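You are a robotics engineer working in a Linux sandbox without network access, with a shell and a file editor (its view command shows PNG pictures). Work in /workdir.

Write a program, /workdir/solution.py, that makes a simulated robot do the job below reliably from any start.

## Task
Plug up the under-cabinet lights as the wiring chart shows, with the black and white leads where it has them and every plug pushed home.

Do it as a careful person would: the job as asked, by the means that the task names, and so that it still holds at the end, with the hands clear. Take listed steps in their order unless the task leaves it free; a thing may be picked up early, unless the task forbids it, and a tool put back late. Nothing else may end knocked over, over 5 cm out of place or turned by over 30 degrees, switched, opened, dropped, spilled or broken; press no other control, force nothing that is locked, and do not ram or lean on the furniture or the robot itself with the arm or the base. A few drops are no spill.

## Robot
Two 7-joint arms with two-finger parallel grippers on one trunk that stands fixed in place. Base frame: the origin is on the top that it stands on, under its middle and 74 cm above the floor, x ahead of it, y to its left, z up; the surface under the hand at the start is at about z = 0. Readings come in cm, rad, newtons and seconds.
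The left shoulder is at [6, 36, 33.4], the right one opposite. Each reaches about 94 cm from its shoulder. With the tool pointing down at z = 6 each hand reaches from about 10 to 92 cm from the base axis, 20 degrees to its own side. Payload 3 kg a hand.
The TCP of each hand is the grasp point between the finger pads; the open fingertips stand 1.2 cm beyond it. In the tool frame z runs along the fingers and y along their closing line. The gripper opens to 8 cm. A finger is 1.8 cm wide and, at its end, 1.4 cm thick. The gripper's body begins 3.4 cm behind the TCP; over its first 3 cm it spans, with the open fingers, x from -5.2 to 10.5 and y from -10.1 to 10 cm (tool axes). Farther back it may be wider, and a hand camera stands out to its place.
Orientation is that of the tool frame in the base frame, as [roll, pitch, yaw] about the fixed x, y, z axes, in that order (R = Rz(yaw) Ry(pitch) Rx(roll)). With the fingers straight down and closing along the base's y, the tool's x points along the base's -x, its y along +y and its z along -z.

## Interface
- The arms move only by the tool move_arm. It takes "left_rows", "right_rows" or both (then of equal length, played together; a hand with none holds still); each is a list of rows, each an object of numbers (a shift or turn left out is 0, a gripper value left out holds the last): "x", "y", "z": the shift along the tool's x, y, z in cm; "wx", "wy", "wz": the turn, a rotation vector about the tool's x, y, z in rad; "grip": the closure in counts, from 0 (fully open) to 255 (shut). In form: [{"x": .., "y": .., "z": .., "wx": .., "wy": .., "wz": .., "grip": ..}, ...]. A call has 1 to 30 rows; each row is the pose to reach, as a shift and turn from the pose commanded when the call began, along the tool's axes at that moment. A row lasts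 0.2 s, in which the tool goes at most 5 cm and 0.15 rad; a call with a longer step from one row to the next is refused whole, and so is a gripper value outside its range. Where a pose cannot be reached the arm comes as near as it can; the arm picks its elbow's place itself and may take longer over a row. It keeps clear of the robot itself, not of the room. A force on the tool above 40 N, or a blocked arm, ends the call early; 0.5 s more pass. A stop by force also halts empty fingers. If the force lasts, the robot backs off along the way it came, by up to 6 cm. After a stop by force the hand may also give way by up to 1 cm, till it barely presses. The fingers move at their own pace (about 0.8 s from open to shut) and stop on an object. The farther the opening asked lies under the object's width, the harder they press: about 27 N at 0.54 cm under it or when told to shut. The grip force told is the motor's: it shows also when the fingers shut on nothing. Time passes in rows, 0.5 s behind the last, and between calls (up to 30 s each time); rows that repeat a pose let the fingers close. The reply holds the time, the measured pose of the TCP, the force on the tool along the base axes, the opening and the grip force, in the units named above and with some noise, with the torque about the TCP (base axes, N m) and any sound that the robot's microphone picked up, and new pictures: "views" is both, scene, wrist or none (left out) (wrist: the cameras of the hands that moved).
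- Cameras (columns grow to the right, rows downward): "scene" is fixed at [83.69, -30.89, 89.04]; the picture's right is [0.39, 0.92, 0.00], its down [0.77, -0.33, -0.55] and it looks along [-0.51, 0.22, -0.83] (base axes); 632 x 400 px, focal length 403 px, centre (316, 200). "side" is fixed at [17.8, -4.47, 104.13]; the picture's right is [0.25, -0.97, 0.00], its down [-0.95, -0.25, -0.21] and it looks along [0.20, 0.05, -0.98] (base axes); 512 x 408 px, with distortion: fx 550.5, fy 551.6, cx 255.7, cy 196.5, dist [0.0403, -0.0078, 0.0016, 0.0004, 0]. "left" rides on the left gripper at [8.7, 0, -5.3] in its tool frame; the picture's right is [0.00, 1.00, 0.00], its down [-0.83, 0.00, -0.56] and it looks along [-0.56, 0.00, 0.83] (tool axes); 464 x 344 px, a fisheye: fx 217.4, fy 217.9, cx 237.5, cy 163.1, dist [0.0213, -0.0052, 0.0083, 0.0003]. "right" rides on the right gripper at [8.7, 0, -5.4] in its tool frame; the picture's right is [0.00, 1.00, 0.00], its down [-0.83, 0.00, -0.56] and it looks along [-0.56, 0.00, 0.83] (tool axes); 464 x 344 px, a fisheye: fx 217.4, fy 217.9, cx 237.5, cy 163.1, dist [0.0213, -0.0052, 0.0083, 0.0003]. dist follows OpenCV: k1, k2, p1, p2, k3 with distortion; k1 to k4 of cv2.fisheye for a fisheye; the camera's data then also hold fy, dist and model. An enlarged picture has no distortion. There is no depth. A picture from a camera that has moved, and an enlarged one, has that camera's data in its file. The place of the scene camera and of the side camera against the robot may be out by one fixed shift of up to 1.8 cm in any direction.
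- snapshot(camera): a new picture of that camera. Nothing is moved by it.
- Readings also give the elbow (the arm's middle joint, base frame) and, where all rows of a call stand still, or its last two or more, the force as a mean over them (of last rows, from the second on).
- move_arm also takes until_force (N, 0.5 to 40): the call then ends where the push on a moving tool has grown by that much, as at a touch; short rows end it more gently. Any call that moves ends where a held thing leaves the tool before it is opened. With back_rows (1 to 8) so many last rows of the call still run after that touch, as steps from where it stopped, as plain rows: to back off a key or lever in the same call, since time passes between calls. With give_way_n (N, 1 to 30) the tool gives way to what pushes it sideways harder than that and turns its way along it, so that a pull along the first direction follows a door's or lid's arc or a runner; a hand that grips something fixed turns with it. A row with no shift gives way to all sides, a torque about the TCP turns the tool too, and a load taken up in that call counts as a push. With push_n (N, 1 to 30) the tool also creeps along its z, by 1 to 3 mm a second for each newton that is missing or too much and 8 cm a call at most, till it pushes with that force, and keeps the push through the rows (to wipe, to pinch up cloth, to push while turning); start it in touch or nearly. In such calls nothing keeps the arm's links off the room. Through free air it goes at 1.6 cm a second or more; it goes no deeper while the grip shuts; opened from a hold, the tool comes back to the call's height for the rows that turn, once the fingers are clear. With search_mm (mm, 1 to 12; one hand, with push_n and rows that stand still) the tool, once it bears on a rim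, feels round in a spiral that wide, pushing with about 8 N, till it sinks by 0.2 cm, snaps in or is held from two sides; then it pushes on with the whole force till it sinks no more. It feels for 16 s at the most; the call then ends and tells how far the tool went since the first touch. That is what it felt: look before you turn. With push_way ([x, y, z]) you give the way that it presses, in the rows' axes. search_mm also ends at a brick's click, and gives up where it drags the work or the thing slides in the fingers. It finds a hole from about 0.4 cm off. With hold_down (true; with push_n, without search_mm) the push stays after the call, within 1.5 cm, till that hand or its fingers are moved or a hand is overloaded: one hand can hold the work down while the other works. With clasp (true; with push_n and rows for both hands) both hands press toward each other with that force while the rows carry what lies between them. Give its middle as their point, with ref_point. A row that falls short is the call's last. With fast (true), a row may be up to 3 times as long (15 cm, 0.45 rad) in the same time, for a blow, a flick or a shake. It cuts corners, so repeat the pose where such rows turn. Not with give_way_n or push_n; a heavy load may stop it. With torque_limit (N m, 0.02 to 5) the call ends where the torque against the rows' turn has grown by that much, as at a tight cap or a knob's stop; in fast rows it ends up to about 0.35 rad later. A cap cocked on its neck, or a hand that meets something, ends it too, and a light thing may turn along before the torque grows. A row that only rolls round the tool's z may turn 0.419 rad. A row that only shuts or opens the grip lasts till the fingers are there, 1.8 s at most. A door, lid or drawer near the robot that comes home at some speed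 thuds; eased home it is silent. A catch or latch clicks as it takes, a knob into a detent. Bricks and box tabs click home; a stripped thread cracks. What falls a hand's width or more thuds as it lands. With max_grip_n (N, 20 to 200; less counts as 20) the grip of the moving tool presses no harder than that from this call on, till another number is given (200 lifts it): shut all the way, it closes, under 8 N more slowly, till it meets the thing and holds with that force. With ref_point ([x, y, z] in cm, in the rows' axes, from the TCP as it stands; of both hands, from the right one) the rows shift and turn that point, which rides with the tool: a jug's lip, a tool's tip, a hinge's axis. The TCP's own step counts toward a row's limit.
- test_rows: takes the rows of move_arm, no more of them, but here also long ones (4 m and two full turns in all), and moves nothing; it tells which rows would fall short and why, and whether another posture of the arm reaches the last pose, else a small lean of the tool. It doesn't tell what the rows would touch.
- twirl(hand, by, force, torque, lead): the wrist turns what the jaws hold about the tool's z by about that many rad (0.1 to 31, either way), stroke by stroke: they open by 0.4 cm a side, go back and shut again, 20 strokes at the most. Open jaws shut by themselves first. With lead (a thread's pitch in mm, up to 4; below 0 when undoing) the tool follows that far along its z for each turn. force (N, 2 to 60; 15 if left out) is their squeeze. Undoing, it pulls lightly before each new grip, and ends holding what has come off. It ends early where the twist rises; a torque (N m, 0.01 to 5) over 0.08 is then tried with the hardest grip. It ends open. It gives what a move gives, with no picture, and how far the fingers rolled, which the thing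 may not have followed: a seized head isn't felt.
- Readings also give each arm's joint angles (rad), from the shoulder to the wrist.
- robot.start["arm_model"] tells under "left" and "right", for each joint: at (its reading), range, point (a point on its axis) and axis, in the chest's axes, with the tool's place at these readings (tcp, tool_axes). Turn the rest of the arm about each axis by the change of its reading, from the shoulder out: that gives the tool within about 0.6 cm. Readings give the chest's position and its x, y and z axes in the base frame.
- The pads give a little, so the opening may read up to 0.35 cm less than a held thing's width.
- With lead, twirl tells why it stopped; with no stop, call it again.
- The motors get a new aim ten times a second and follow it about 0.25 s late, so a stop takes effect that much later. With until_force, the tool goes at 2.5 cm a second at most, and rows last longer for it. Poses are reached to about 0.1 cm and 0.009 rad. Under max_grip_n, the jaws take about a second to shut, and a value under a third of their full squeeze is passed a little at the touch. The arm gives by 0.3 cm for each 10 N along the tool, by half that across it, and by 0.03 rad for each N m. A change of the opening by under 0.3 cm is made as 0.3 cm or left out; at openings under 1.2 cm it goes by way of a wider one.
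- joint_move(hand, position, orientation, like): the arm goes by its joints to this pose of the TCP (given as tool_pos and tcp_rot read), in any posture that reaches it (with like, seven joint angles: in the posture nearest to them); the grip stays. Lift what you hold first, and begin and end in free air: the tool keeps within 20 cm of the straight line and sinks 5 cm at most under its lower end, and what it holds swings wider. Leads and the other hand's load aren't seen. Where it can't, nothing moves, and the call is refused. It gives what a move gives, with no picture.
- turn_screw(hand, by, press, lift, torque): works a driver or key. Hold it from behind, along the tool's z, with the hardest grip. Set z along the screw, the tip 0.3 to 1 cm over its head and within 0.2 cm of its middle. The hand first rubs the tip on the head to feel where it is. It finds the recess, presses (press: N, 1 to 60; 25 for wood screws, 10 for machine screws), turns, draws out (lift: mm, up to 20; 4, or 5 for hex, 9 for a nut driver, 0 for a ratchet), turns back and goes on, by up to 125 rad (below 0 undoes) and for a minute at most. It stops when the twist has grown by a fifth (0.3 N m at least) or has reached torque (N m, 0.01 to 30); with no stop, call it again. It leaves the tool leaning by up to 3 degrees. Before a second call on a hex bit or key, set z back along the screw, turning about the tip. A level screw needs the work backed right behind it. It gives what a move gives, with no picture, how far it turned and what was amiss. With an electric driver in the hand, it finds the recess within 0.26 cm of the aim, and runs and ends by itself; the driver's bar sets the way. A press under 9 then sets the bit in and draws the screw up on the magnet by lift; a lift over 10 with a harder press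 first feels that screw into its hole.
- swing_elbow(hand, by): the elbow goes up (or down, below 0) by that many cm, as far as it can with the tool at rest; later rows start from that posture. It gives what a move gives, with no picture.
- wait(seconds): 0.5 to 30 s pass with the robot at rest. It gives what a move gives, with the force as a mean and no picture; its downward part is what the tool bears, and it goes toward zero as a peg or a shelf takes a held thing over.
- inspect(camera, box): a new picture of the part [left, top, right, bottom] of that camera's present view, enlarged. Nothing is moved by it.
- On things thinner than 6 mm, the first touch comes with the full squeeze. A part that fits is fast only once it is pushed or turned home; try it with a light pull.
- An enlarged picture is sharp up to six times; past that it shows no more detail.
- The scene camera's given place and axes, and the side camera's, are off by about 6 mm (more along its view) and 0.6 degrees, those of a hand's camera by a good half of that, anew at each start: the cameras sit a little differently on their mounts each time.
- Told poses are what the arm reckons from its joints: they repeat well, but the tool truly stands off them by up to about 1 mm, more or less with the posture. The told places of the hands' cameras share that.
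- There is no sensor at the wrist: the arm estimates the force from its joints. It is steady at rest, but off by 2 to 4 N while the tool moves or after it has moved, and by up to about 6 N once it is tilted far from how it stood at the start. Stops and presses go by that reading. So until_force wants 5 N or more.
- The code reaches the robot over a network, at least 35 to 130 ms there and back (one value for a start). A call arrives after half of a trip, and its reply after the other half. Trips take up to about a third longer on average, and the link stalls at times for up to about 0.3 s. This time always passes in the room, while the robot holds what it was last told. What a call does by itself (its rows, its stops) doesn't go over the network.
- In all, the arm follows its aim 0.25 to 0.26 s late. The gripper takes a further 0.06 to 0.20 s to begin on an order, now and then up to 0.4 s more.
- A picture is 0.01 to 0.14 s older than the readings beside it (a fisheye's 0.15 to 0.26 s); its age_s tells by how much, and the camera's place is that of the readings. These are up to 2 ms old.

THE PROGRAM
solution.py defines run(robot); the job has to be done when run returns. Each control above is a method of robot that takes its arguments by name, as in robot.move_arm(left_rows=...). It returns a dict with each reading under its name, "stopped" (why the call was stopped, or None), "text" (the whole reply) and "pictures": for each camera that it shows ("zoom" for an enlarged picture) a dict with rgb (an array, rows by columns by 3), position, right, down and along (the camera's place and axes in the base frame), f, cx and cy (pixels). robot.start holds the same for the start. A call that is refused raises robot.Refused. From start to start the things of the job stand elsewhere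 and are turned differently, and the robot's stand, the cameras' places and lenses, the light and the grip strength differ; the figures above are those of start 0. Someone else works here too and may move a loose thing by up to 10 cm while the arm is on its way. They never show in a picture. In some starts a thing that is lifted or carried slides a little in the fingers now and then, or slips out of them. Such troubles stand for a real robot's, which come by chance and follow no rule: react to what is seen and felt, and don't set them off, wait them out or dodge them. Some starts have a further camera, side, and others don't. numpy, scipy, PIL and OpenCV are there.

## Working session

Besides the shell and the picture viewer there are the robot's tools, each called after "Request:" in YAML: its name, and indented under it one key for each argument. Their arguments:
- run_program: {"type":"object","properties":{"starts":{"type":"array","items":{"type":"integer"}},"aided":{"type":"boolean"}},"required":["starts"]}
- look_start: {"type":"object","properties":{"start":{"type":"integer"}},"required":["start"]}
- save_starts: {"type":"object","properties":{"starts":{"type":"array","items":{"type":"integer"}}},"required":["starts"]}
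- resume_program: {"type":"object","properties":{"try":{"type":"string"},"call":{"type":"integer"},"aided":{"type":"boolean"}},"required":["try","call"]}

Start 0 reads:
time: 0.0
left_tool_pos: [55.13, 9.7, 30.12]
left_tcp_rot: [-3.138, -0.002, -3.136]
left_contact_force: [0.0, 0.0, 0.0]
left_moment: [0.0, 0.0, 0.0]
left_finger_gap: 8.0
left_grip_force: 0.1
left_joint angles: [0.426, 0.059, 0.066, 2.079, 0.0, 1.004, 0.496]
left_elbow: [14.9, 31.28, 64.5]
right_tool_pos: [45.71, -29.76, 33.59]
right_tcp_rot: [-3.141, 0.0, 3.142]
right_contact_force: [0.0, 0.0, 0.0]
right_moment: [0.0, 0.0, 0.0]
right_finger_gap: 8.0
right_grip_force: 0.1
right_joint angles: [0.075, -0.449, 0.075, 2.519, 0.037, 1.072, 0.124]
right_elbow: [-0.29, -35.9, 65.4]
chest position: [0.02, -0.0, 33.42]
chest axes: [[1.0, 0.0, 0.0], [0.0, 1.0, 0.0], [0.0, 0.0, 1.0]]
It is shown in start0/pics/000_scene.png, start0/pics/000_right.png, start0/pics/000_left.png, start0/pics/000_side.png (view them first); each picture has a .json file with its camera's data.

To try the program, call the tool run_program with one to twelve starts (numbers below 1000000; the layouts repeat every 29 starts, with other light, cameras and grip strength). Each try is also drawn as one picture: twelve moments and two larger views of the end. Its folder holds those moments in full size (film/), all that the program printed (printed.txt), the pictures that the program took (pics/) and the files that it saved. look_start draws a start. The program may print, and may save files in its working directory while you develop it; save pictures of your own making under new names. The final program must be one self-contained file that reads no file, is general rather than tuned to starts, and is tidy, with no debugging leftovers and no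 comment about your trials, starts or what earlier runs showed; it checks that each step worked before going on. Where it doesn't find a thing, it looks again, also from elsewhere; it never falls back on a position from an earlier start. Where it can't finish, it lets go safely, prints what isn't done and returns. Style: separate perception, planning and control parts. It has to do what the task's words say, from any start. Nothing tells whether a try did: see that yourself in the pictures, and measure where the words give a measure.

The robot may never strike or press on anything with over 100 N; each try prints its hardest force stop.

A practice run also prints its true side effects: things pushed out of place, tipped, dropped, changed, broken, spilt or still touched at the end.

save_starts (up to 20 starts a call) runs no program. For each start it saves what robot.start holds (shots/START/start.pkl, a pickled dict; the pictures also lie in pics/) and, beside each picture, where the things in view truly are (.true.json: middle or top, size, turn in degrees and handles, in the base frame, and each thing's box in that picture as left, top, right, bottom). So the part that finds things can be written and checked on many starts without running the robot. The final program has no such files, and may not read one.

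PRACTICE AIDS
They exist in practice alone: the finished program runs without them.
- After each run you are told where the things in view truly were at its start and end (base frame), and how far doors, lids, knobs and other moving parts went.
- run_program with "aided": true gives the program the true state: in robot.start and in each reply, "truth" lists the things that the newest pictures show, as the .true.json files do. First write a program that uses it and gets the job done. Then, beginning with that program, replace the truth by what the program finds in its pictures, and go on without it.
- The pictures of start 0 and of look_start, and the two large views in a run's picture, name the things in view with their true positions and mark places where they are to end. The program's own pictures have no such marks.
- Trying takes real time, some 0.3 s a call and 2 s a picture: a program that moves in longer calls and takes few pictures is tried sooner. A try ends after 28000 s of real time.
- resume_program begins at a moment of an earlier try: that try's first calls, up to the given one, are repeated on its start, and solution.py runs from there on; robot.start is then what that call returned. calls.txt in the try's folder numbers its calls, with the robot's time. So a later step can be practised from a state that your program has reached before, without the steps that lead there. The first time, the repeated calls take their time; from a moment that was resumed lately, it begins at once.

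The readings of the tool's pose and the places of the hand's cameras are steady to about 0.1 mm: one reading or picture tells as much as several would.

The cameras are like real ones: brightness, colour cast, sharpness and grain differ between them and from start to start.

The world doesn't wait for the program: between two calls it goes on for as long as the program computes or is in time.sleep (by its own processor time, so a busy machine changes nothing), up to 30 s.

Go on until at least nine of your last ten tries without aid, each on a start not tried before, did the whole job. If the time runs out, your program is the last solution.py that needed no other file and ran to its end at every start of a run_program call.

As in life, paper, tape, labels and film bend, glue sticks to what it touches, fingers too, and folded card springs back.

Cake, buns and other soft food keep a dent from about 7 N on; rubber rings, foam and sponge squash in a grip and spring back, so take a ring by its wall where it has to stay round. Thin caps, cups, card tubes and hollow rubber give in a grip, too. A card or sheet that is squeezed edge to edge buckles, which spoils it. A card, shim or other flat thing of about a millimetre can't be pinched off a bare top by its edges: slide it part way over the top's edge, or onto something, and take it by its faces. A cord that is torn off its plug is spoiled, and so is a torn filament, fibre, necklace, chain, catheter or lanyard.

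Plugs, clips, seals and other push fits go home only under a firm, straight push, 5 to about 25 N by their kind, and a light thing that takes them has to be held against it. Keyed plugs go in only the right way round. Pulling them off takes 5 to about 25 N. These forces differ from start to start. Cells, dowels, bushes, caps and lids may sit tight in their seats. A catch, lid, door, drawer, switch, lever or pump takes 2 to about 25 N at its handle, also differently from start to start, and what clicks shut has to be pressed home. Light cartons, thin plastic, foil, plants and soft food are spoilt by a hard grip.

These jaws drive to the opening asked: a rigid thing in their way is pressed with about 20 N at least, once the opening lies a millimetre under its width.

```bash
cd /workdir; ls -laR . | head -50; cat start0/pics/*.json; nproc; free -g
```

```text
.:
total 16
drwxr-xr-x  4 agent agent 4096 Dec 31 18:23 .
drwxr-xr-x 22 root  root  4096 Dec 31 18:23 ..
drwxr-xr-x  2 agent agent 4096 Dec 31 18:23 pics
drwxr-xr-x  3 agent agent 4096 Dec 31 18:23 start0

./pics:
total 8
drwxr-xr-x 2 agent agent 4096 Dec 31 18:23 .
drwxr-xr-x 4 agent agent 4096 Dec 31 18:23 ..

./start0:
total 12
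drwxr-xr-x 3 agent agent 4096 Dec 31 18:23 .
drwxr-xr-x 4 agent agent 4096 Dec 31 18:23 ..
drwxr-xr-x 2 agent agent 4096 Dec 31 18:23 pics

./start0/pics:
total 1216
drwxr-xr-x 2 agent agent   4096 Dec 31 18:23 .
drwxr-xr-x 3 agent agent   4096 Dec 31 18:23 ..
-rw-r--r-- 1 agent agent    267 Jan  1  1970 000_left.json
-rw-r--r-- 1 agent agent 240164 Jan  1  1970 000_left.png
-rw-r--r-- 1 agent agent    269 Jan  1  1970 000_right.json
-rw-r--r-- 1 agent agent 248049 Jan  1  1970 000_right.png
-rw-r--r-- 1 agent agent    195 Jan  1  1970 000_scene.json
-rw-r--r-- 1 agent agent 400666 Jan  1  1970 000_scene.png
-rw-r--r-- 1 agent agent    273 Jan  1  1970 000_side.json
-rw-r--r-- 1 agent agent 323918 Jan  1  1970 000_side.png
{"position": [46.47, 9.71, 35.36], "right": [-0.0048, 1.0, -0.004], "down": [0.827, 0.0062, 0.5621], "along": [0.5622, -0.0006, -0.8271], "f": 217.4, "cx": 237.5, "cy": 163.1, "fy": 217.9, "dist": [0.0213, -0.0052, 0.0083, 0.0003], "model": "fisheye", "age_s": 0.176}{"position": [37.13, -29.67, 38.95], "right": [-0.0005, 1.0, 0.0003], "down": [0.8262, 0.0003, 0.5635], "along": [0.5635, 0.0006, -0.8262], "f": 217.4, "cx": 237.5, "cy": 163.1, "fy": 217.9, "dist": [0.0213, -0.0052, 0.0083, 0.0003], "model": "fisheye", "age_s": 0.206}{"position": [83.69, -30.89, 89.04], "right": [0.3914, 0.9202, 0.0], "down": [0.7668, -0.3261, -0.5528], "along": [-0.5087, 0.2164, -0.8333], "f": 403.2, "cx": 316.0, "cy": 200.0, "age_s": 0.032}{"position": [17.8, -4.47, 104.13], "right": [0.2542, -0.9672, 0.0], "down": [-0.9461, -0.2486, -0.2077], "along": [0.2009, 0.0528, -0.9782], "f": 550.5, "cx": 255.7, "cy": 196.5, "fy": 551.6, "dist": [0.0403, -0.0078, 0.0016, 0.0004, 0], "model": "radial", "age_s": 0.019}2
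               total        used        free      shared  buff/cache   available
Mem:               3           0           3           0           0           3
Swap:              0           0           0
```

View /workdir/start0/pics/000_scene.png

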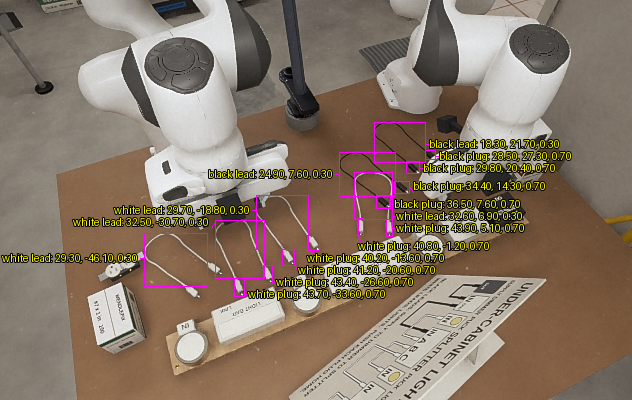

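View /workdir/start0/pics/000_right.png

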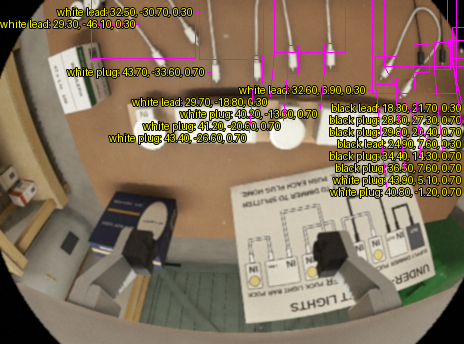

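View /workdir/start0/pics/000_left.png

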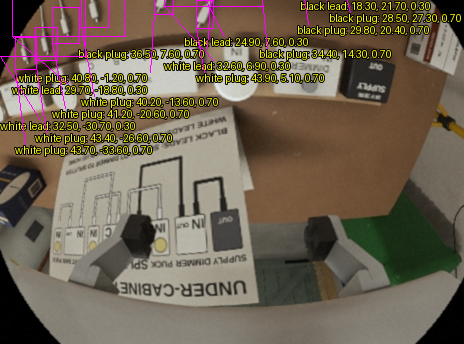

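View /workdir/start0/pics/000_side.png

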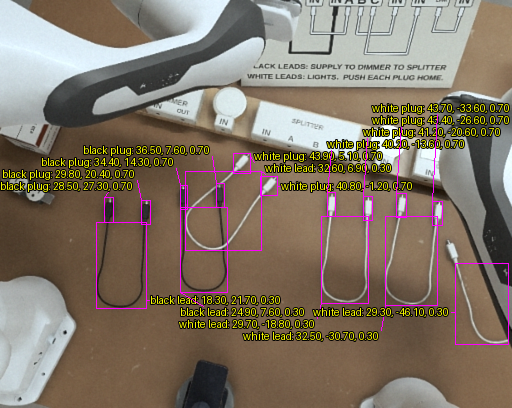

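Request:
save_starts:
  starts: [0,1,2,3,4,5,6,7,8,9,10,11,12,13,14,15,16,17,18,19]

```text
shots/0: start.pkl, pics/000_scene.true.json, pics/000_right.true.json, pics/000_left.true.json, pics/000_side.true.json
shots/1: start.pkl, pics/000_scene.true.json, pics/000_right.true.json, pics/000_left.true.json, pics/000_side.true.json
shots/2: start.pkl, pics/000_scene.true.json, pics/000_right.true.json, pics/000_left.true.json, pics/000_side.true.json
shots/3: start.pkl, pics/000_scene.true.json, pics/000_right.true.json, pics/000_left.true.json, pics/000_side.true.json
shots/4: start.pkl, pics/000_scene.true.json, pics/000_right.true.json, pics/000_left.true.json, pics/000_side.true.json
shots/5: start.pkl, pics/000_scene.true.json, pics/000_right.true.json, pics/000_left.true.json, pics/000_side.true.json
shots/6: start.pkl, pics/000_scene.true.json, pics/000_right.true.json, pics/000_left.true.json, pics/000_side.true.json
shots/7: start.pkl, pics/000_scene.true.json, pics/000_right.true.json, pics/000_left.true.json, pics/000_side.true.json
shots/8: start.pkl, pics/000_scene.true.json, pics/000_right.true.json, pics/000_left.true.json, pics/000_side.true.json
shots/9: start.pkl, pics/000_scene.true.json, pics/000_right.true.json, pics/000_left.true.json, pics/000_side.true.json
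shots/10: start.pkl, pics/000_scene.true.json, pics/000_right.true.json, pics/000_left.true.json, pics/000_side.true.json
shots/11: start.pkl, pics/000_scene.true.json, pics/000_right.true.json, pics/000_left.true.json, pics/000_side.true.json
shots/12: start.pkl, pics/000_scene.true.json, pics/000_right.true.json, pics/000_left.true.json, pics/000_side.true.json
shots/13: start.pkl, pics/000_scene.true.json, pics/000_right.true.json, pics/000_left.true.json, pics/000_side.true.json
shots/14: start.pkl, pics/000_scene.true.json, pics/000_right.true.json, pics/000_left.true.json, pics/000_side.true.json
shots/15: start.pkl, pics/000_scene.true.json, pics/000_right.true.json, pics/000_left.true.json, pics/000_side.true.json
shots/16: start.pkl, pics/000_scene.true.json, pics/000_right.true.json, pics/000_left.true.json, pics/000_side.true.json
shots/17: start.pkl, pics/000_scene.true.json, pics/000_right.true.json, pics/000_left.true.json, pics/000_side.true.json
shots/18: start.pkl, pics/000_scene.true.json, pics/000_right.true.json, pics/000_left.true.json, pics/000_side.true.json
shots/19: start.pkl, pics/000_scene.true.json, pics/000_right.true.json, pics/000_left.true.json, pics/000_side.true.json
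```

Request:
save_starts:
  starts: [20,21,22,23,24,25,26,27,28,29,30,31,32,33,34,35,36,37,38,39]

```text
shots/20: start.pkl, pics/000_scene.true.json, pics/000_right.true.json, pics/000_left.true.json, pics/000_side.true.json
shots/21: start.pkl, pics/000_scene.true.json, pics/000_right.true.json, pics/000_left.true.json, pics/000_side.true.json
shots/22: start.pkl, pics/000_scene.true.json, pics/000_right.true.json, pics/000_left.true.json, pics/000_side.true.json
shots/23: start.pkl, pics/000_scene.true.json, pics/000_right.true.json, pics/000_left.true.json, pics/000_side.true.json
shots/24: start.pkl, pics/000_scene.true.json, pics/000_right.true.json, pics/000_left.true.json, pics/000_side.true.json
shots/25: start.pkl, pics/000_scene.true.json, pics/000_right.true.json, pics/000_left.true.json, pics/000_side.true.json
shots/26: start.pkl, pics/000_scene.true.json, pics/000_right.true.json, pics/000_left.true.json, pics/000_side.true.json
shots/27: start.pkl, pics/000_scene.true.json, pics/000_right.true.json, pics/000_left.true.json, pics/000_side.true.json
shots/28: start.pkl, pics/000_scene.true.json, pics/000_right.true.json, pics/000_left.true.json, pics/000_side.true.json
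shots/29: start.pkl, pics/000_scene.true.json, pics/000_right.true.json, pics/000_left.true.json, pics/000_side.true.json
shots/30: start.pkl, pics/000_scene.true.json, pics/000_right.true.json, pics/000_left.true.json, pics/000_side.true.json
shots/31: start.pkl, pics/000_scene.true.json, pics/000_right.true.json, pics/000_left.true.json, pics/000_side.true.json
shots/32: start.pkl, pics/000_scene.true.json, pics/000_right.true.json, pics/000_left.true.json, pics/000_side.true.json
shots/33: start.pkl, pics/000_scene.true.json, pics/000_right.true.json, pics/000_left.true.json, pics/000_side.true.json
shots/34: start.pkl, pics/000_scene.true.json, pics/000_right.true.json, pics/000_left.true.json, pics/000_side.true.json
shots/35: start.pkl, pics/000_scene.true.json, pics/000_right.true.json, pics/000_left.true.json, pics/000_side.true.json
shots/36: start.pkl, pics/000_scene.true.json, pics/000_right.true.json, pics/000_left.true.json, pics/000_side.true.json
shots/37: start.pkl, pics/000_scene.true.json, pics/000_right.true.json, pics/000_left.true.json, pics/000_side.true.json
shots/38: start.pkl, pics/000_scene.true.json, pics/000_right.true.json, pics/000_left.true.json, pics/000_side.true.json
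shots/39: start.pkl, pics/000_scene.true.json, pics/000_right.true.json, pics/000_left.true.json, pics/000_side.true.json
```

```bash
cd /workdir; ls shots/0 shots/0/pics; cat shots/0/pics/000_side.true.json; echo; python3 -c "
import pickle
s=pickle.load(open('shots/0/start.pkl','rb'))
for k,v in s.items():
    if k=='pictures':
        for c,p in v.items(): print(c,{a:(b if a!='rgb' else b.shape) for a,b in p.items()})
    else: print(k,v)
"; python3 --version; pip list 2>/dev/null
```

```text
shots/0:
pics
start.pkl

shots/0/pics:
000_left.json
000_left.png
000_left.true.json
000_right.json
000_right.png
000_right.true.json
000_scene.json
000_scene.png
000_scene.true.json
000_side.json
000_side.png
000_side.true.json
{"time_s": 0.0, "things": [{"name": "black lead", "centre": [18.3, 21.7, 0.3], "corners": [[12.0, 23.5, 0.2], [13.2, 17.4, 0.2], [27.5, 19.9, 0.7], [26.1, 26.8, 0.7]], "top_z": 0.7, "box": [96, 222, 146, 308]}, {"name": "black plug", "centre": [28.5, 27.3, 0.7], "size": [1.3, 1.3, 4.8], "yaw": -79.0, "tilt": 90, "foot_top_z": [0.0, 1.3], "box": [104, 197, 113, 222]}, {"name": "black plug", "centre": [29.8, 20.4, 0.7], "size": [1.3, 1.3, 4.8], "yaw": -79.0, "tilt": 90, "foot_top_z": [0.0, 1.3], "box": [141, 200, 150, 224]}, {"name": "black lead", "centre": [24.9, 7.6, 0.3], "corners": [[18.5, 8.8, 0.2], [20.3, 2.9, 0.2], [34.2, 6.9, 0.7], [32.1, 13.5, 0.7]], "top_z": 0.7, "box": [180, 207, 227, 292]}, {"name": "black plug", "centre": [34.4, 14.3, 0.7], "size": [1.3, 1.3, 4.8], "yaw": -73.0, "tilt": 90, "foot_top_z": [0.0, 1.3], "box": [180, 185, 187, 209]}, {"name": "black plug", "centre": [36.5, 7.6, 0.7], "size": [1.3, 1.3, 4.8], "yaw": -73.0, "tilt": 90, "foot_top_z": [0.0, 1.3], "box": [216, 183, 224, 207]}, {"name": "white lead", "centre": [32.6, 6.9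, 0.3], "corners": [[26.4, 5.6, 0.5], [38.6, -0.1, 0.7], [41.7, 6.2, 0.7], [29.8, 12.5, 0.2]], "top_z": 0.7, "box": [185, 171, 261, 250]}, {"name": "white plug", "centre": [43.9, 5.1, 0.7], "size": [1.3, 1.3, 4.8], "yaw": -116.0, "tilt": 90, "foot_top_z": [0.0, 1.3], "box": [233, 153, 250, 173]}, {"name": "white plug", "centre": [40.8, -1.2, 0.7], "size": [1.3, 1.3, 4.8], "yaw": -116.0, "tilt": 90, "foot_top_z": [0.0, 1.3], "box": [260, 176, 277, 195]}, {"name": "white lead", "centre": [29.7, -18.8, 0.3], "corners": [[23.6, -16.6, 0.2], [24.5, -22.8, 0.2], [38.9, -20.9, 0.7], [37.8, -14.0, 0.7]], "top_z": 0.7, "box": [321, 216, 368, 303]}, {"name": "white plug", "centre": [40.2, -13.6, 0.7], "size": [1.3, 1.3, 4.8], "yaw": -81.0, "tilt": 90, "foot_top_z": [0.0, 1.3], "box": [327, 192, 335, 216]}, {"name": "white plug", "centre": [41.2, -20.6, 0.7], "size": [1.3, 1.3, 4.8], "yaw": -81.0, "tilt": 90, "foot_top_z": [0.0, 1.3], "box": [363, 196, 372, 220]}, {"name": "white lead", "centre": [32.5, -30.7, 0.3], "corners": [[26.6, -27.9, 0.2], [26.9, -34.1, 0.2], [41.4, -33.7, 0.7], [41.0, -26.7, 0.7]], "top_z": 0.7, "box": [385, 216, 437, 305]}, {"name": "white plug", "centre": [43.4, -26.6, 0.7], "size": [1.3, 1.3, 4.8], "yaw": -87.0, "tilt": 90, "foot_top_z": [0.0, 1.3], "box": [396, 193, 406, 217]}, {"name": "white plug", "centre": [43.7, -33.6, 0.7], "size": [1.3, 1.3, 4.8], "yaw": -87.0, "tilt": 90, "foot_top_z": [0.0, 1.3], "box": [432, 201, 442, 225]}, {"name": "white lead", "centre": [29.3, -46.1, 0.3], "corners": [[22.8, -46.4, 0.2], [25.9, -51.8, 0.2], [38.6, -44.7, 0.7], [35.1, -38.7, 0.7]], "top_z": 0.7, "box": [455, 263, 508, 344]}]}
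stopped None
text time: 0.0
left_tool_pos: [55.13, 9.7, 30.12]
left_tcp_rot: [-3.138, -0.002, -3.136]
left_contact_force: [0.0, 0.0, 0.0]
left_moment: [0.0, 0.0, 0.0]
left_finger_gap: 8.0
left_grip_force: 0.1
left_joint angles: [0.426, 0.059, 0.066, 2.079, 0.0, 1.004, 0.496]
left_elbow: [14.9, 31.28, 64.5]
right_tool_pos: [45.71, -29.76, 33.59]
right_tcp_rot: [-3.141, 0.0, 3.142]
right_contact_force: [0.0, 0.0, 0.0]
right_moment: [0.0, 0.0, 0.0]
right_finger_gap: 8.0
right_grip_force: 0.1
right_joint angles: [0.075, -0.449, 0.075, 2.519, 0.037, 1.072, 0.124]
right_elbow: [-0.29, -35.9, 65.4]
chest position: [0.02, -0.0, 33.42]
chest axes: [[1.0, 0.0, 0.0], [0.0, 1.0, 0.0], [0.0, 0.0, 1.0]]
time 0.0
left_tool_pos [55.13, 9.7, 30.12]
left_tcp_rot [-3.138, -0.002, -3.136]
left_contact_force [0.0, 0.0, 0.0]
left_moment [0.0, 0.0, 0.0]
left_finger_gap 8.0
left_grip_force 0.1
left_joint angles [0.426, 0.059, 0.066, 2.079, 0.0, 1.004, 0.496]
left_elbow [14.9, 31.28, 64.5]
right_tool_pos [45.71, -29.76, 33.59]
right_tcp_rot [-3.141, 0.0, 3.142]
right_contact_force [0.0, 0.0, 0.0]
right_moment [0.0, 0.0, 0.0]
right_finger_gap 8.0
right_grip_force 0.1
right_joint angles [0.075, -0.449, 0.075, 2.519, 0.037, 1.072, 0.124]
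right_elbow [-0.29, -35.9, 65.4]
chest position [0.02, -0.0, 33.42]
chest axes [[1.0, 0.0, 0.0], [0.0, 1.0, 0.0], [0.0, 0.0, 1.0]]
scene {'position': array([ 83.69, -30.89,  89.04]), 'right': array([0.3914, 0.9202, 0.    ]), 'down': array([ 0.7668, -0.3261, -0.5528]), 'along': array([-0.5087,  0.2164, -0.8333]), 'f': 403.2, 'cx': 316.0, 'cy': 200.0, 'age_s': 0.032, 'rgb': (400, 632, 3)}
right {'position': array([ 37.13, -29.67,  38.95]), 'right': array([-5.e-04,  1.e+00,  3.e-04]), 'down': array([8.262e-01, 3.000e-04, 5.635e-01]), 'along': array([ 5.635e-01,  6.000e-04, -8.262e-01]), 'f': 217.4, 'cx': 237.5, 'cy': 163.1, 'fy': 217.9, 'dist': array([ 0.0213, -0.0052,  0.0083,  0.0003]), 'model': 'fisheye', 'age_s': 0.206, 'rgb': (344, 464, 3)}
left {'position': array([46.47,  9.71, 35.36]), 'right': array([-0.0048,  1.    , -0.004 ]), 'down': array([0.827 , 0.0062, 0.5621]), 'along': array([ 5.622e-01, -6.000e-04, -8.271e-01]), 'f': 217.4, 'cx': 237.5, 'cy': 163.1, 'fy': 217.9, 'dist': array([ 0.0213, -0.0052,  0.0083,  0.0003]), 'model': 'fisheye', 'age_s': 0.176, 'rgb': (344, 464, 3)}
side {'position': array([ 17.8 ,  -4.47, 104.13]), 'right': array([ 0.2542, -0.9672,  0.    ]), 'down': array([-0.9461, -0.2486, -0.2077]), 'along': array([ 0.2009,  0.0528, -0.9782]), 'f': 550.5, 'cx': 255.7, 'cy': 196.5, 'fy': 551.6, 'dist': array([ 0.0403, -0.0078,  0.0016,  0.0004,  0.    ]), 'model': 'radial', 'age_s': 0.019, 'rgb': (408, 512, 3)}
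arm_model {'left': {'at': [0.42569, 0.05864, 0.06562, 2.07939, 0.00035, 1.00304, 0.4955], 'range': [[-2.86234, 2.86234], [-1.72788, 1.72788], [-2.86234, 2.86234], [0.10472, 3.03687], [-2.86234, 2.86234], [-0.57596, 3.12414], [-3.64774, 2.07694]], 'point': [[6.0, 36.0, 0.0], [6.0, 36.0, 0.0], [7.69, 35.24, 31.55], [14.95, 31.35, 31.07], [47.39, 13.93, 17.4], [47.39, 13.93, 17.4], [55.14, 9.74, 6.71]], 'axis': [[0.0, 0.0, -1.0], [0.4129, 0.9108, 0.0], [-0.0533, 0.0242, -0.9983], [0.4717, 0.8818, -0.0038], [-0.7428, 0.3997, 0.5371], [0.4715, 0.8819, -0.0041], [0.0013, 0.004, 1.0]], 'slides': [False, False, False, False, False, False, False], 'tcp': [55.12, 9.7, -3.29], 'tool_axes': [[-1.0, -0.0046, 0.0013], [-0.0046, 1.0, -0.004], [-0.0013, -0.004, -1.0]]}, 'right': {'at': [0.07575, -0.44942, 0.07435, 2.51868, 0.03718, 1.07111, 0.12479], 'range': [[-2.86234, 2.86234], [-1.72788, 1.72788], [-2.86234, 2.86234], [0.10472, 3.03687], [-2.86234, 2.86234], [-0.57596, 3.12414], [-3.64774, 2.07694]], 'point': [[6.0, -36.0, 0.0], [6.0, -36.0, 0.0], [-7.69, -37.04, 28.47], [-0.35, -35.87, 32.04], [36.98, -30.87, 20.89], [36.98, -30.87, 20.89], [45.72, -29.77, 10.2]], 'axis': [[0.0, 0.0, 1.0], [-0.0756, 0.9971, 0.0], [-0.4332, -0.0328, 0.9007], [-0.142, 0.9893, -0.0322], [0.8711, 0.1095, -0.4788], [-0.1245, 0.9922, 0.0003], [0.0004, 0.0004, -1.0]], 'slides': [False, False, False, False, False, False, False], 'tcp': [45.72, -29.77, 0.2], 'tool_axes': [[-1.0, -0.0001, -0.0004], [-0.0001, 1.0, 0.0004], [0.0004, 0.0004, -1.0]]}}
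Python 3.13.15
```

```bash
cd /workdir; python3 -c "
import numpy, scipy, PIL, cv2; print(numpy.__version__, scipy.__version__, PIL.__version__, cv2.__version__)
import importlib
for m in ['torch','sklearn','skimage','matplotlib','numba','mujoco','jax']:
    try: importlib.import_module(m); print(m,'ok')
    except Exception as e: print(m,'no')
"; which gcc g++ cc; fc-list | head -30; find / -name "*.ttf" 2>/dev/null | head
mkdir -p dev; cat > dev/mont.py <<'E'
import pickle,sys,cv2,numpy as np
cam=sys.argv[1]; ids=[int(a) for a in sys.argv[3:]]
ims=[]
for i in ids:
    s=pickle.load(open(f'shots/{i}/start.pkl','rb'))
    if cam not in s['pictures']: continue
    im=s['pictures'][cam]['rgb'][:,:,::-1].copy()
    cv2.putText(im,str(i),(5,20),0,0.7,(0,255,255),2)
    ims.append(im)
H=max(i.shape[0] for i in ims);W=max(i.shape[1] for i in ims)
ims=[cv2.copyMakeBorder(i,0,H-i.shape[0],0,W-i.shape[1],0) for i in ims]
while len(ims)%3: ims.append(np.zeros_like(ims[0]))
cv2.imwrite(sys.argv[2],np.vstack([np.hstack(ims[k:k+3]) for k in range(0,len(ims),3)]))
E
python3 dev/mont.py scene dev/m0.png 0 1 2 3 4 5 6 7 8; python3 dev/mont.py scene dev/m1.png 9 10 11 12 13 14 15 16 17;  python3 dev/mont.py scene dev/m2.png 18 19 20 21 22 23 24 25 26
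python3 -c "
import pickle
for i in range(40):
    s=pickle.load(open(f'shots/{i}/start.pkl','rb'))
    print(i,s['left_tool_pos'],s['right_tool_pos'],s['chest position'],{c:(p['rgb'].shape[:2],p['f'],p.get('model')) for c,p in s['pictures'].items()})
"
```

```text
2.3.5 1.16.1 12.3.0 4.12.0
torch no
sklearn no
skimage no
matplotlib no
numba no
mujoco ok
jax no
0 [55.13, 9.7, 30.12] [45.71, -29.76, 33.59] [0.02, -0.0, 33.42] {'scene': ((400, 632), 403.2, None), 'right': ((344, 464), 217.4, 'fisheye'), 'left': ((344, 464), 217.4, 'fisheye'), 'side': ((408, 512), 550.5, 'radial')}
1 [52.07, 25.13, 29.91] [55.05, -10.26, 28.03] [0.01, -0.01, 33.41] {'scene': ((400, 632), 509.0, None), 'right': ((344, 464), 217.4, 'fisheye'), 'left': ((344, 464), 217.4, 'fisheye'), 'side': ((408, 512), 558.3, 'radial')}
2 [66.17, 11.94, 29.61] [47.74, -23.54, 33.21] [0.0, 0.0, 33.4] {'scene': ((400, 632), 499.4, None), 'right': ((344, 464), 217.4, 'fisheye'), 'left': ((344, 464), 217.4, 'fisheye'), 'side': ((408, 512), 558.3, 'radial')}
3 [62.18, 31.64, 27.4] [64.84, -15.31, 35.39] [0.01, 0.01, 33.39] {'scene': ((400, 632), 379.4, None), 'right': ((344, 464), 217.4, 'fisheye'), 'left': ((344, 464), 217.4, 'fisheye'), 'side': ((408, 512), 474.5, 'radial')}
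4 [56.97, 36.12, 37.2] [66.06, -14.44, 30.58] [0.01, 0.02, 33.39] {'scene': ((400, 632), 421.9, None), 'right': ((344, 464), 217.4, 'fisheye'), 'left': ((344, 464), 217.4, 'fisheye'), 'side': ((408, 512), 558.3, 'radial')}
5 [46.4, 28.52, 37.25] [55.2, -15.16, 30.21] [-0.02, -0.0, 33.4] {'scene': ((400, 632), 413.0, None), 'right': ((344, 464), 217.4, 'fisheye'), 'left': ((344, 464), 217.4, 'fisheye'), 'side': ((408, 512), 449.9, 'radial')}
6 [52.8, 37.8, 28.38] [63.43, -13.23, 27.19] [0.01, -0.01, 33.4] {'scene': ((400, 632), 512.9, None), 'right': ((344, 464), 217.4, 'fisheye'), 'left': ((344, 464), 217.4, 'fisheye'), 'side': ((408, 512), 448.2, 'radial')}
7 [51.65, 43.28, 32.49] [55.3, -8.68, 31.26] [-0.01, -0.0, 33.39] {'scene': ((400, 632), 526.0, None), 'right': ((344, 464), 217.4, 'fisheye'), 'left': ((344, 464), 217.4, 'fisheye'), 'side': ((408, 512), 558.3, 'radial')}
8 [55.32, 27.01, 31.97] [52.2, -11.26, 34.57] [-0.0, 0.01, 33.4] {'scene': ((400, 632), 442.1, None), 'right': ((344, 464), 217.4, 'fisheye'), 'left': ((344, 464), 217.4, 'fisheye'), 'side': ((408, 512), 461.9, 'radial')}
9 [49.96, 31.03, 28.36] [56.98, -6.02, 30.82] [-0.01, -0.01, 33.38] {'scene': ((400, 632), 452.5, None), 'right': ((344, 464), 217.4, 'fisheye'), 'left': ((344, 464), 217.4, 'fisheye'), 'side': ((408, 512), 558.3, 'radial')}
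10 [45.37, 24.91, 35.77] [53.84, -13.42, 29.73] [-0.0, -0.01, 33.39] {'scene': ((400, 632), 518.2, None), 'right': ((344, 464), 217.4, 'fisheye'), 'left': ((344, 464), 217.4, 'fisheye'), 'side': ((408, 512), 446.4, 'radial')}
11 [63.53, 19.12, 27.4] [61.76, -31.73, 34.68] [-0.01, -0.01, 33.42] {'scene': ((400, 632), 475.2, None), 'right': ((344, 464), 217.4, 'fisheye'), 'left': ((344, 464), 217.4, 'fisheye'), 'side': ((408, 512), 538.1, 'radial')}
12 [56.28, 31.58, 27.73] [63.52, -14.89, 35.54] [-0.0, 0.01, 33.39] {'scene': ((400, 632), 452.7, None), 'right': ((344, 464), 217.4, 'fisheye'), 'left': ((344, 464), 217.4, 'fisheye'), 'side': ((408, 512), 476.5, 'radial')}
13 [51.52, 43.16, 30.18] [65.17, -12.43, 32.56] [0.01, -0.02, 33.41] {'scene': ((400, 632), 465.7, None), 'right': ((344, 464), 217.4, 'fisheye'), 'left': ((344, 464), 217.4, 'fisheye'), 'side': ((408, 512), 471.8, 'radial')}
14 [43.3, 35.5, 33.07] [58.05, 0.45, 30.61] [-0.01, 0.01, 33.42] {'scene': ((400, 632), 495.9, None), 'right': ((344, 464), 217.4, 'fisheye'), 'left': ((344, 464), 217.4, 'fisheye'), 'side': ((408, 512), 506.9, 'radial')}
15 [55.79, 4.54, 34.64] [46.43, -47.81, 36.33] [0.01, 0.01, 33.4] {'scene': ((400, 632), 491.5, None), 'right': ((344, 464), 217.4, 'fisheye'), 'left': ((344, 464), 217.4, 'fisheye'), 'side': ((408, 512), 368.0, 'radial')}
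16 [49.21, 45.69, 31.08] [54.57, -4.14, 35.93] [0.01, 0.01, 33.41] {'scene': ((400, 632), 549.5, None), 'right': ((344, 464), 217.4, 'fisheye'), 'left': ((344, 464), 217.4, 'fisheye'), 'side': ((408, 512), 496.9, 'radial')}
17 [55.56, 6.93, 33.33] [47.58, -44.46, 32.34] [-0.01, -0.01, 33.38] {'scene': ((400, 632), 549.5, None), 'right': ((344, 464), 217.4, 'fisheye'), 'left': ((344, 464), 217.4, 'fisheye'), 'side': ((408, 512), 389.4, 'radial')}
18 [53.86, 40.12, 28.21] [52.28, -15.84, 31.87] [0.01, 0.01, 33.39] {'scene': ((400, 632), 484.6, None), 'right': ((344, 464), 217.4, 'fisheye'), 'left': ((344, 464), 217.4, 'fisheye'), 'side': ((408, 512), 421.5, 'radial')}
19 [47.69, 50.61, 36.39] [48.4, -2.76, 37.32] [-0.01, -0.0, 33.43] {'scene': ((400, 632), 538.2, None), 'right': ((344, 464), 217.4, 'fisheye'), 'left': ((344, 464), 217.4, 'fisheye'), 'side': ((408, 512), 558.3, 'radial')}
20 [57.92, 25.95, 27.02] [67.14, -14.33, 34.93] [-0.0, 0.01, 33.4] {'scene': ((400, 632), 543.6, None), 'right': ((344, 464), 217.4, 'fisheye'), 'left': ((344, 464), 217.4, 'fisheye'), 'side': ((408, 512), 558.3, 'radial')}
21 [64.14, 25.25, 27.61] [49.31, -25.89, 28.57] [-0.02, -0.02, 33.41] {'scene': ((400, 632), 527.8, None), 'right': ((344, 464), 217.4, 'fisheye'), 'left': ((344, 464), 217.4, 'fisheye'), 'side': ((408, 512), 452.7, 'radial')}
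22 [53.99, 9.14, 29.6] [50.84, -36.94, 35.88] [0.01, -0.01, 33.39] {'scene': ((400, 632), 544.5, None), 'right': ((344, 464), 217.4, 'fisheye'), 'left': ((344, 464), 217.4, 'fisheye'), 'side': ((408, 512), 447.7, 'radial')}
23 [43.14, 51.46, 34.49] [64.11, -0.39, 35.58] [0.0, 0.0, 33.4] {'scene': ((400, 632), 414.5, None), 'right': ((344, 464), 217.4, 'fisheye'), 'left': ((344, 464), 217.4, 'fisheye'), 'side': ((408, 512), 470.2, 'radial')}
24 [54.78, 23.93, 35.4] [52.67, -18.43, 29.19] [0.0, 0.0, 33.41] {'scene': ((400, 632), 371.8, None), 'right': ((344, 464), 217.4, 'fisheye'), 'left': ((344, 464), 217.4, 'fisheye'), 'side': ((408, 512), 558.3, 'radial')}
25 [43.72, 49.77, 36.79] [63.05, 3.53, 28.31] [-0.0, 0.0, 33.39] {'scene': ((400, 632), 415.5, None), 'right': ((344, 464), 217.4, 'fisheye'), 'left': ((344, 464), 217.4, 'fisheye'), 'side': ((408, 512), 469.5, 'radial')}
26 [47.82, 29.08, 30.51] [55.21, -11.59, 32.07] [-0.0, -0.02, 33.43] {'scene': ((400, 632), 531.3, None), 'right': ((344, 464), 217.4, 'fisheye'), 'left': ((344, 464), 217.4, 'fisheye'), 'side': ((408, 512), 542.4, 'radial')}
27 [50.02, 25.1, 27.47] [61.69, -24.26, 33.8] [-0.0, -0.01, 33.41] {'scene': ((400, 632), 398.2, None), 'right': ((344, 464), 217.4, 'fisheye'), 'left': ((344, 464), 217.4, 'fisheye'), 'side': ((408, 512), 510.2, 'radial')}
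28 [58.54, 33.16, 27.22] [53.7, -22.06, 34.47] [-0.01, 0.01, 33.4] {'scene': ((400, 632), 549.5, None), 'right': ((344, 464), 217.4, 'fisheye'), 'left': ((344, 464), 217.4, 'fisheye'), 'side': ((408, 512), 471.6, 'radial')}
29 [54.35, 11.91, 34.2] [46.32, -31.44, 31.4] [-0.01, -0.01, 33.41] {'scene': ((400, 632), 519.7, None), 'right': ((344, 464), 217.4, 'fisheye'), 'left': ((344, 464), 217.4, 'fisheye'), 'side': ((408, 512), 558.3, 'radial')}
30 [55.45, 33.94, 32.83] [64.0, -22.85, 31.91] [-0.02, 0.01, 33.41] {'scene': ((400, 632), 473.1, None), 'right': ((344, 464), 217.4, 'fisheye'), 'left': ((344, 464), 217.4, 'fisheye'), 'side': ((408, 512), 522.0, 'radial')}
31 [60.18, 15.14, 27.27] [49.29, -34.8, 32.69] [-0.01, -0.0, 33.4] {'scene': ((400, 632), 415.9, None), 'right': ((344, 464), 217.4, 'fisheye'), 'left': ((344, 464), 217.4, 'fisheye'), 'side': ((408, 512), 482.2, 'radial')}
32 [49.96, 28.77, 30.1] [53.06, -14.87, 36.74] [-0.01, -0.0, 33.41] {'scene': ((400, 632), 392.5, None), 'right': ((344, 464), 217.4, 'fisheye'), 'left': ((344, 464), 217.4, 'fisheye'), 'side': ((408, 512), 420.4, 'radial')}
33 [44.89, 26.46, 34.39] [54.97, -11.36, 36.27] [0.0, -0.03, 33.41] {'scene': ((400, 632), 530.0, None), 'right': ((344, 464), 217.4, 'fisheye'), 'left': ((344, 464), 217.4, 'fisheye'), 'side': ((408, 512), 499.0, 'radial')}
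34 [50.8, 30.0, 27.8] [59.29, -27.31, 32.28] [0.0, 0.01, 33.4] {'scene': ((400, 632), 429.0, None), 'right': ((344, 464), 217.4, 'fisheye'), 'left': ((344, 464), 217.4, 'fisheye'), 'side': ((408, 512), 415.9, 'radial')}
35 [56.77, 34.57, 33.44] [59.43, -8.84, 26.76] [0.0, -0.01, 33.41] {'scene': ((400, 632), 464.1, None), 'right': ((344, 464), 217.4, 'fisheye'), 'left': ((344, 464), 217.4, 'fisheye'), 'side': ((408, 512), 432.5, 'radial')}
36 [46.21, 31.63, 29.56] [56.18, -6.36, 37.31] [-0.01, 0.01, 33.41] {'scene': ((400, 632), 401.3, None), 'right': ((344, 464), 217.4, 'fisheye'), 'left': ((344, 464), 217.4, 'fisheye'), 'side': ((408, 512), 461.0, 'radial')}
37 [56.82, 36.43, 33.21] [63.23, -16.87, 28.2] [-0.0, 0.0, 33.41] {'scene': ((400, 632), 498.9, None), 'right': ((344, 464), 217.4, 'fisheye'), 'left': ((344, 464), 217.4, 'fisheye'), 'side': ((408, 512), 461.0, 'radial')}
38 [47.61, 30.05, 27.11] [55.49, -7.93, 31.75] [0.01, -0.01, 33.41] {'scene': ((400, 632), 549.5, None), 'right': ((344, 464), 217.4, 'fisheye'), 'left': ((344, 464), 217.4, 'fisheye'), 'side': ((408, 512), 558.3, 'radial')}
39 [61.03, 33.27, 31.78] [54.59, -17.89, 36.3] [-0.01, -0.0, 33.39] {'scene': ((400, 632), 421.8, None), 'right': ((344, 464), 217.4, 'fisheye'), 'left': ((344, 464), 217.4, 'fisheye'), 'side': ((408, 512), 435.6, 'radial')}which: no gcc in (/usr/local/sbin:/usr/local/bin:/usr/sbin:/usr/bin:/sbin:/bin)
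which: no g++ in (/usr/local/sbin:/usr/local/bin:/usr/sbin:/usr/bin:/sbin:/bin)
which: no cc in (/usr/local/sbin:/usr/local/bin:/usr/sbin:/usr/bin:/sbin:/bin)
bash: fc-list: command not found
```

View /workdir/dev/m0.png

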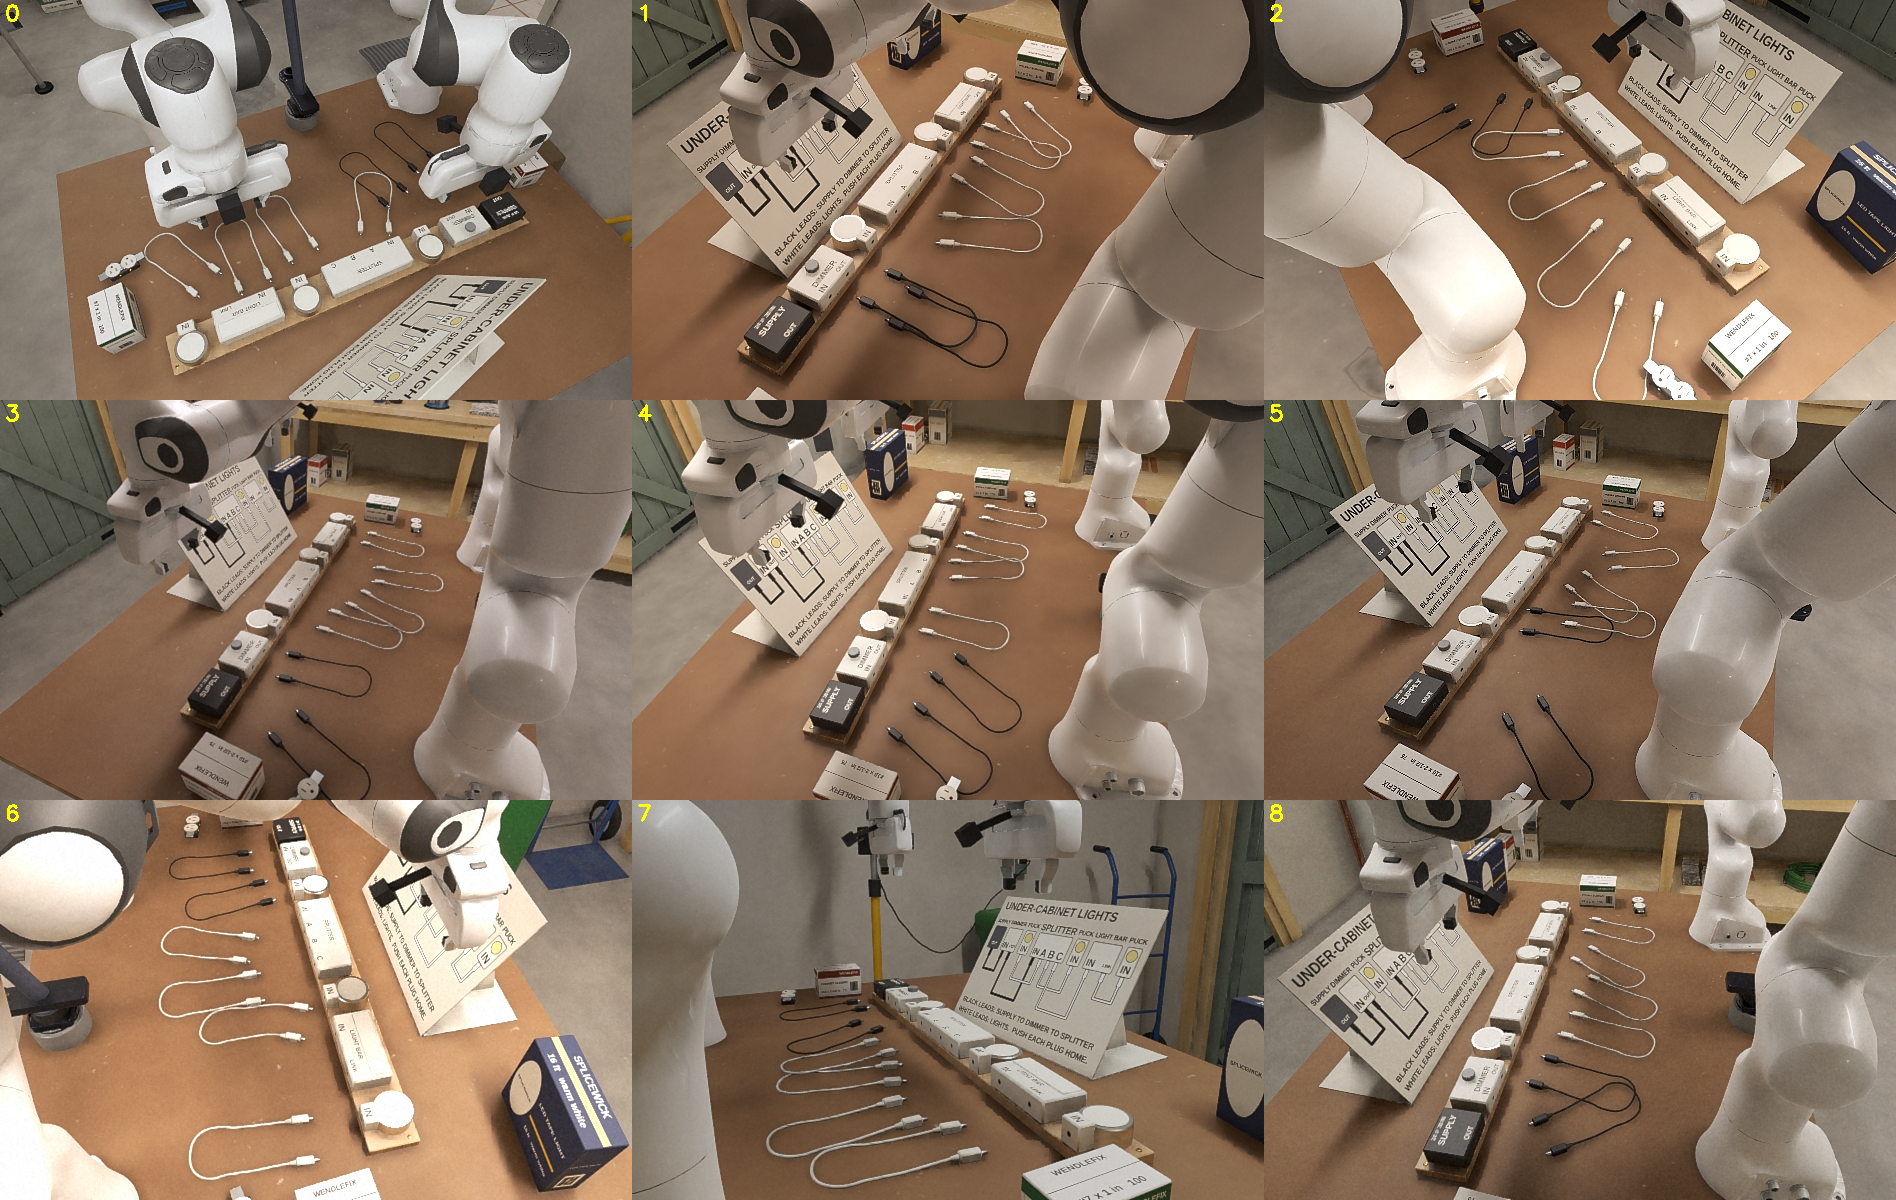

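```bash
cd /workdir; python3 dev/mont.py side dev/s0.png 0 1 2 3 4 5 6 7 8 9 10 11; python3 dev/mont.py side dev/s1.png 12 13 14 15 16 17 18 19 20 21 22 23;  python3 dev/mont.py side dev/s2.png 24 25 26 27 28 29 30 31 32 33 34 35
```

```text
(no output)
```

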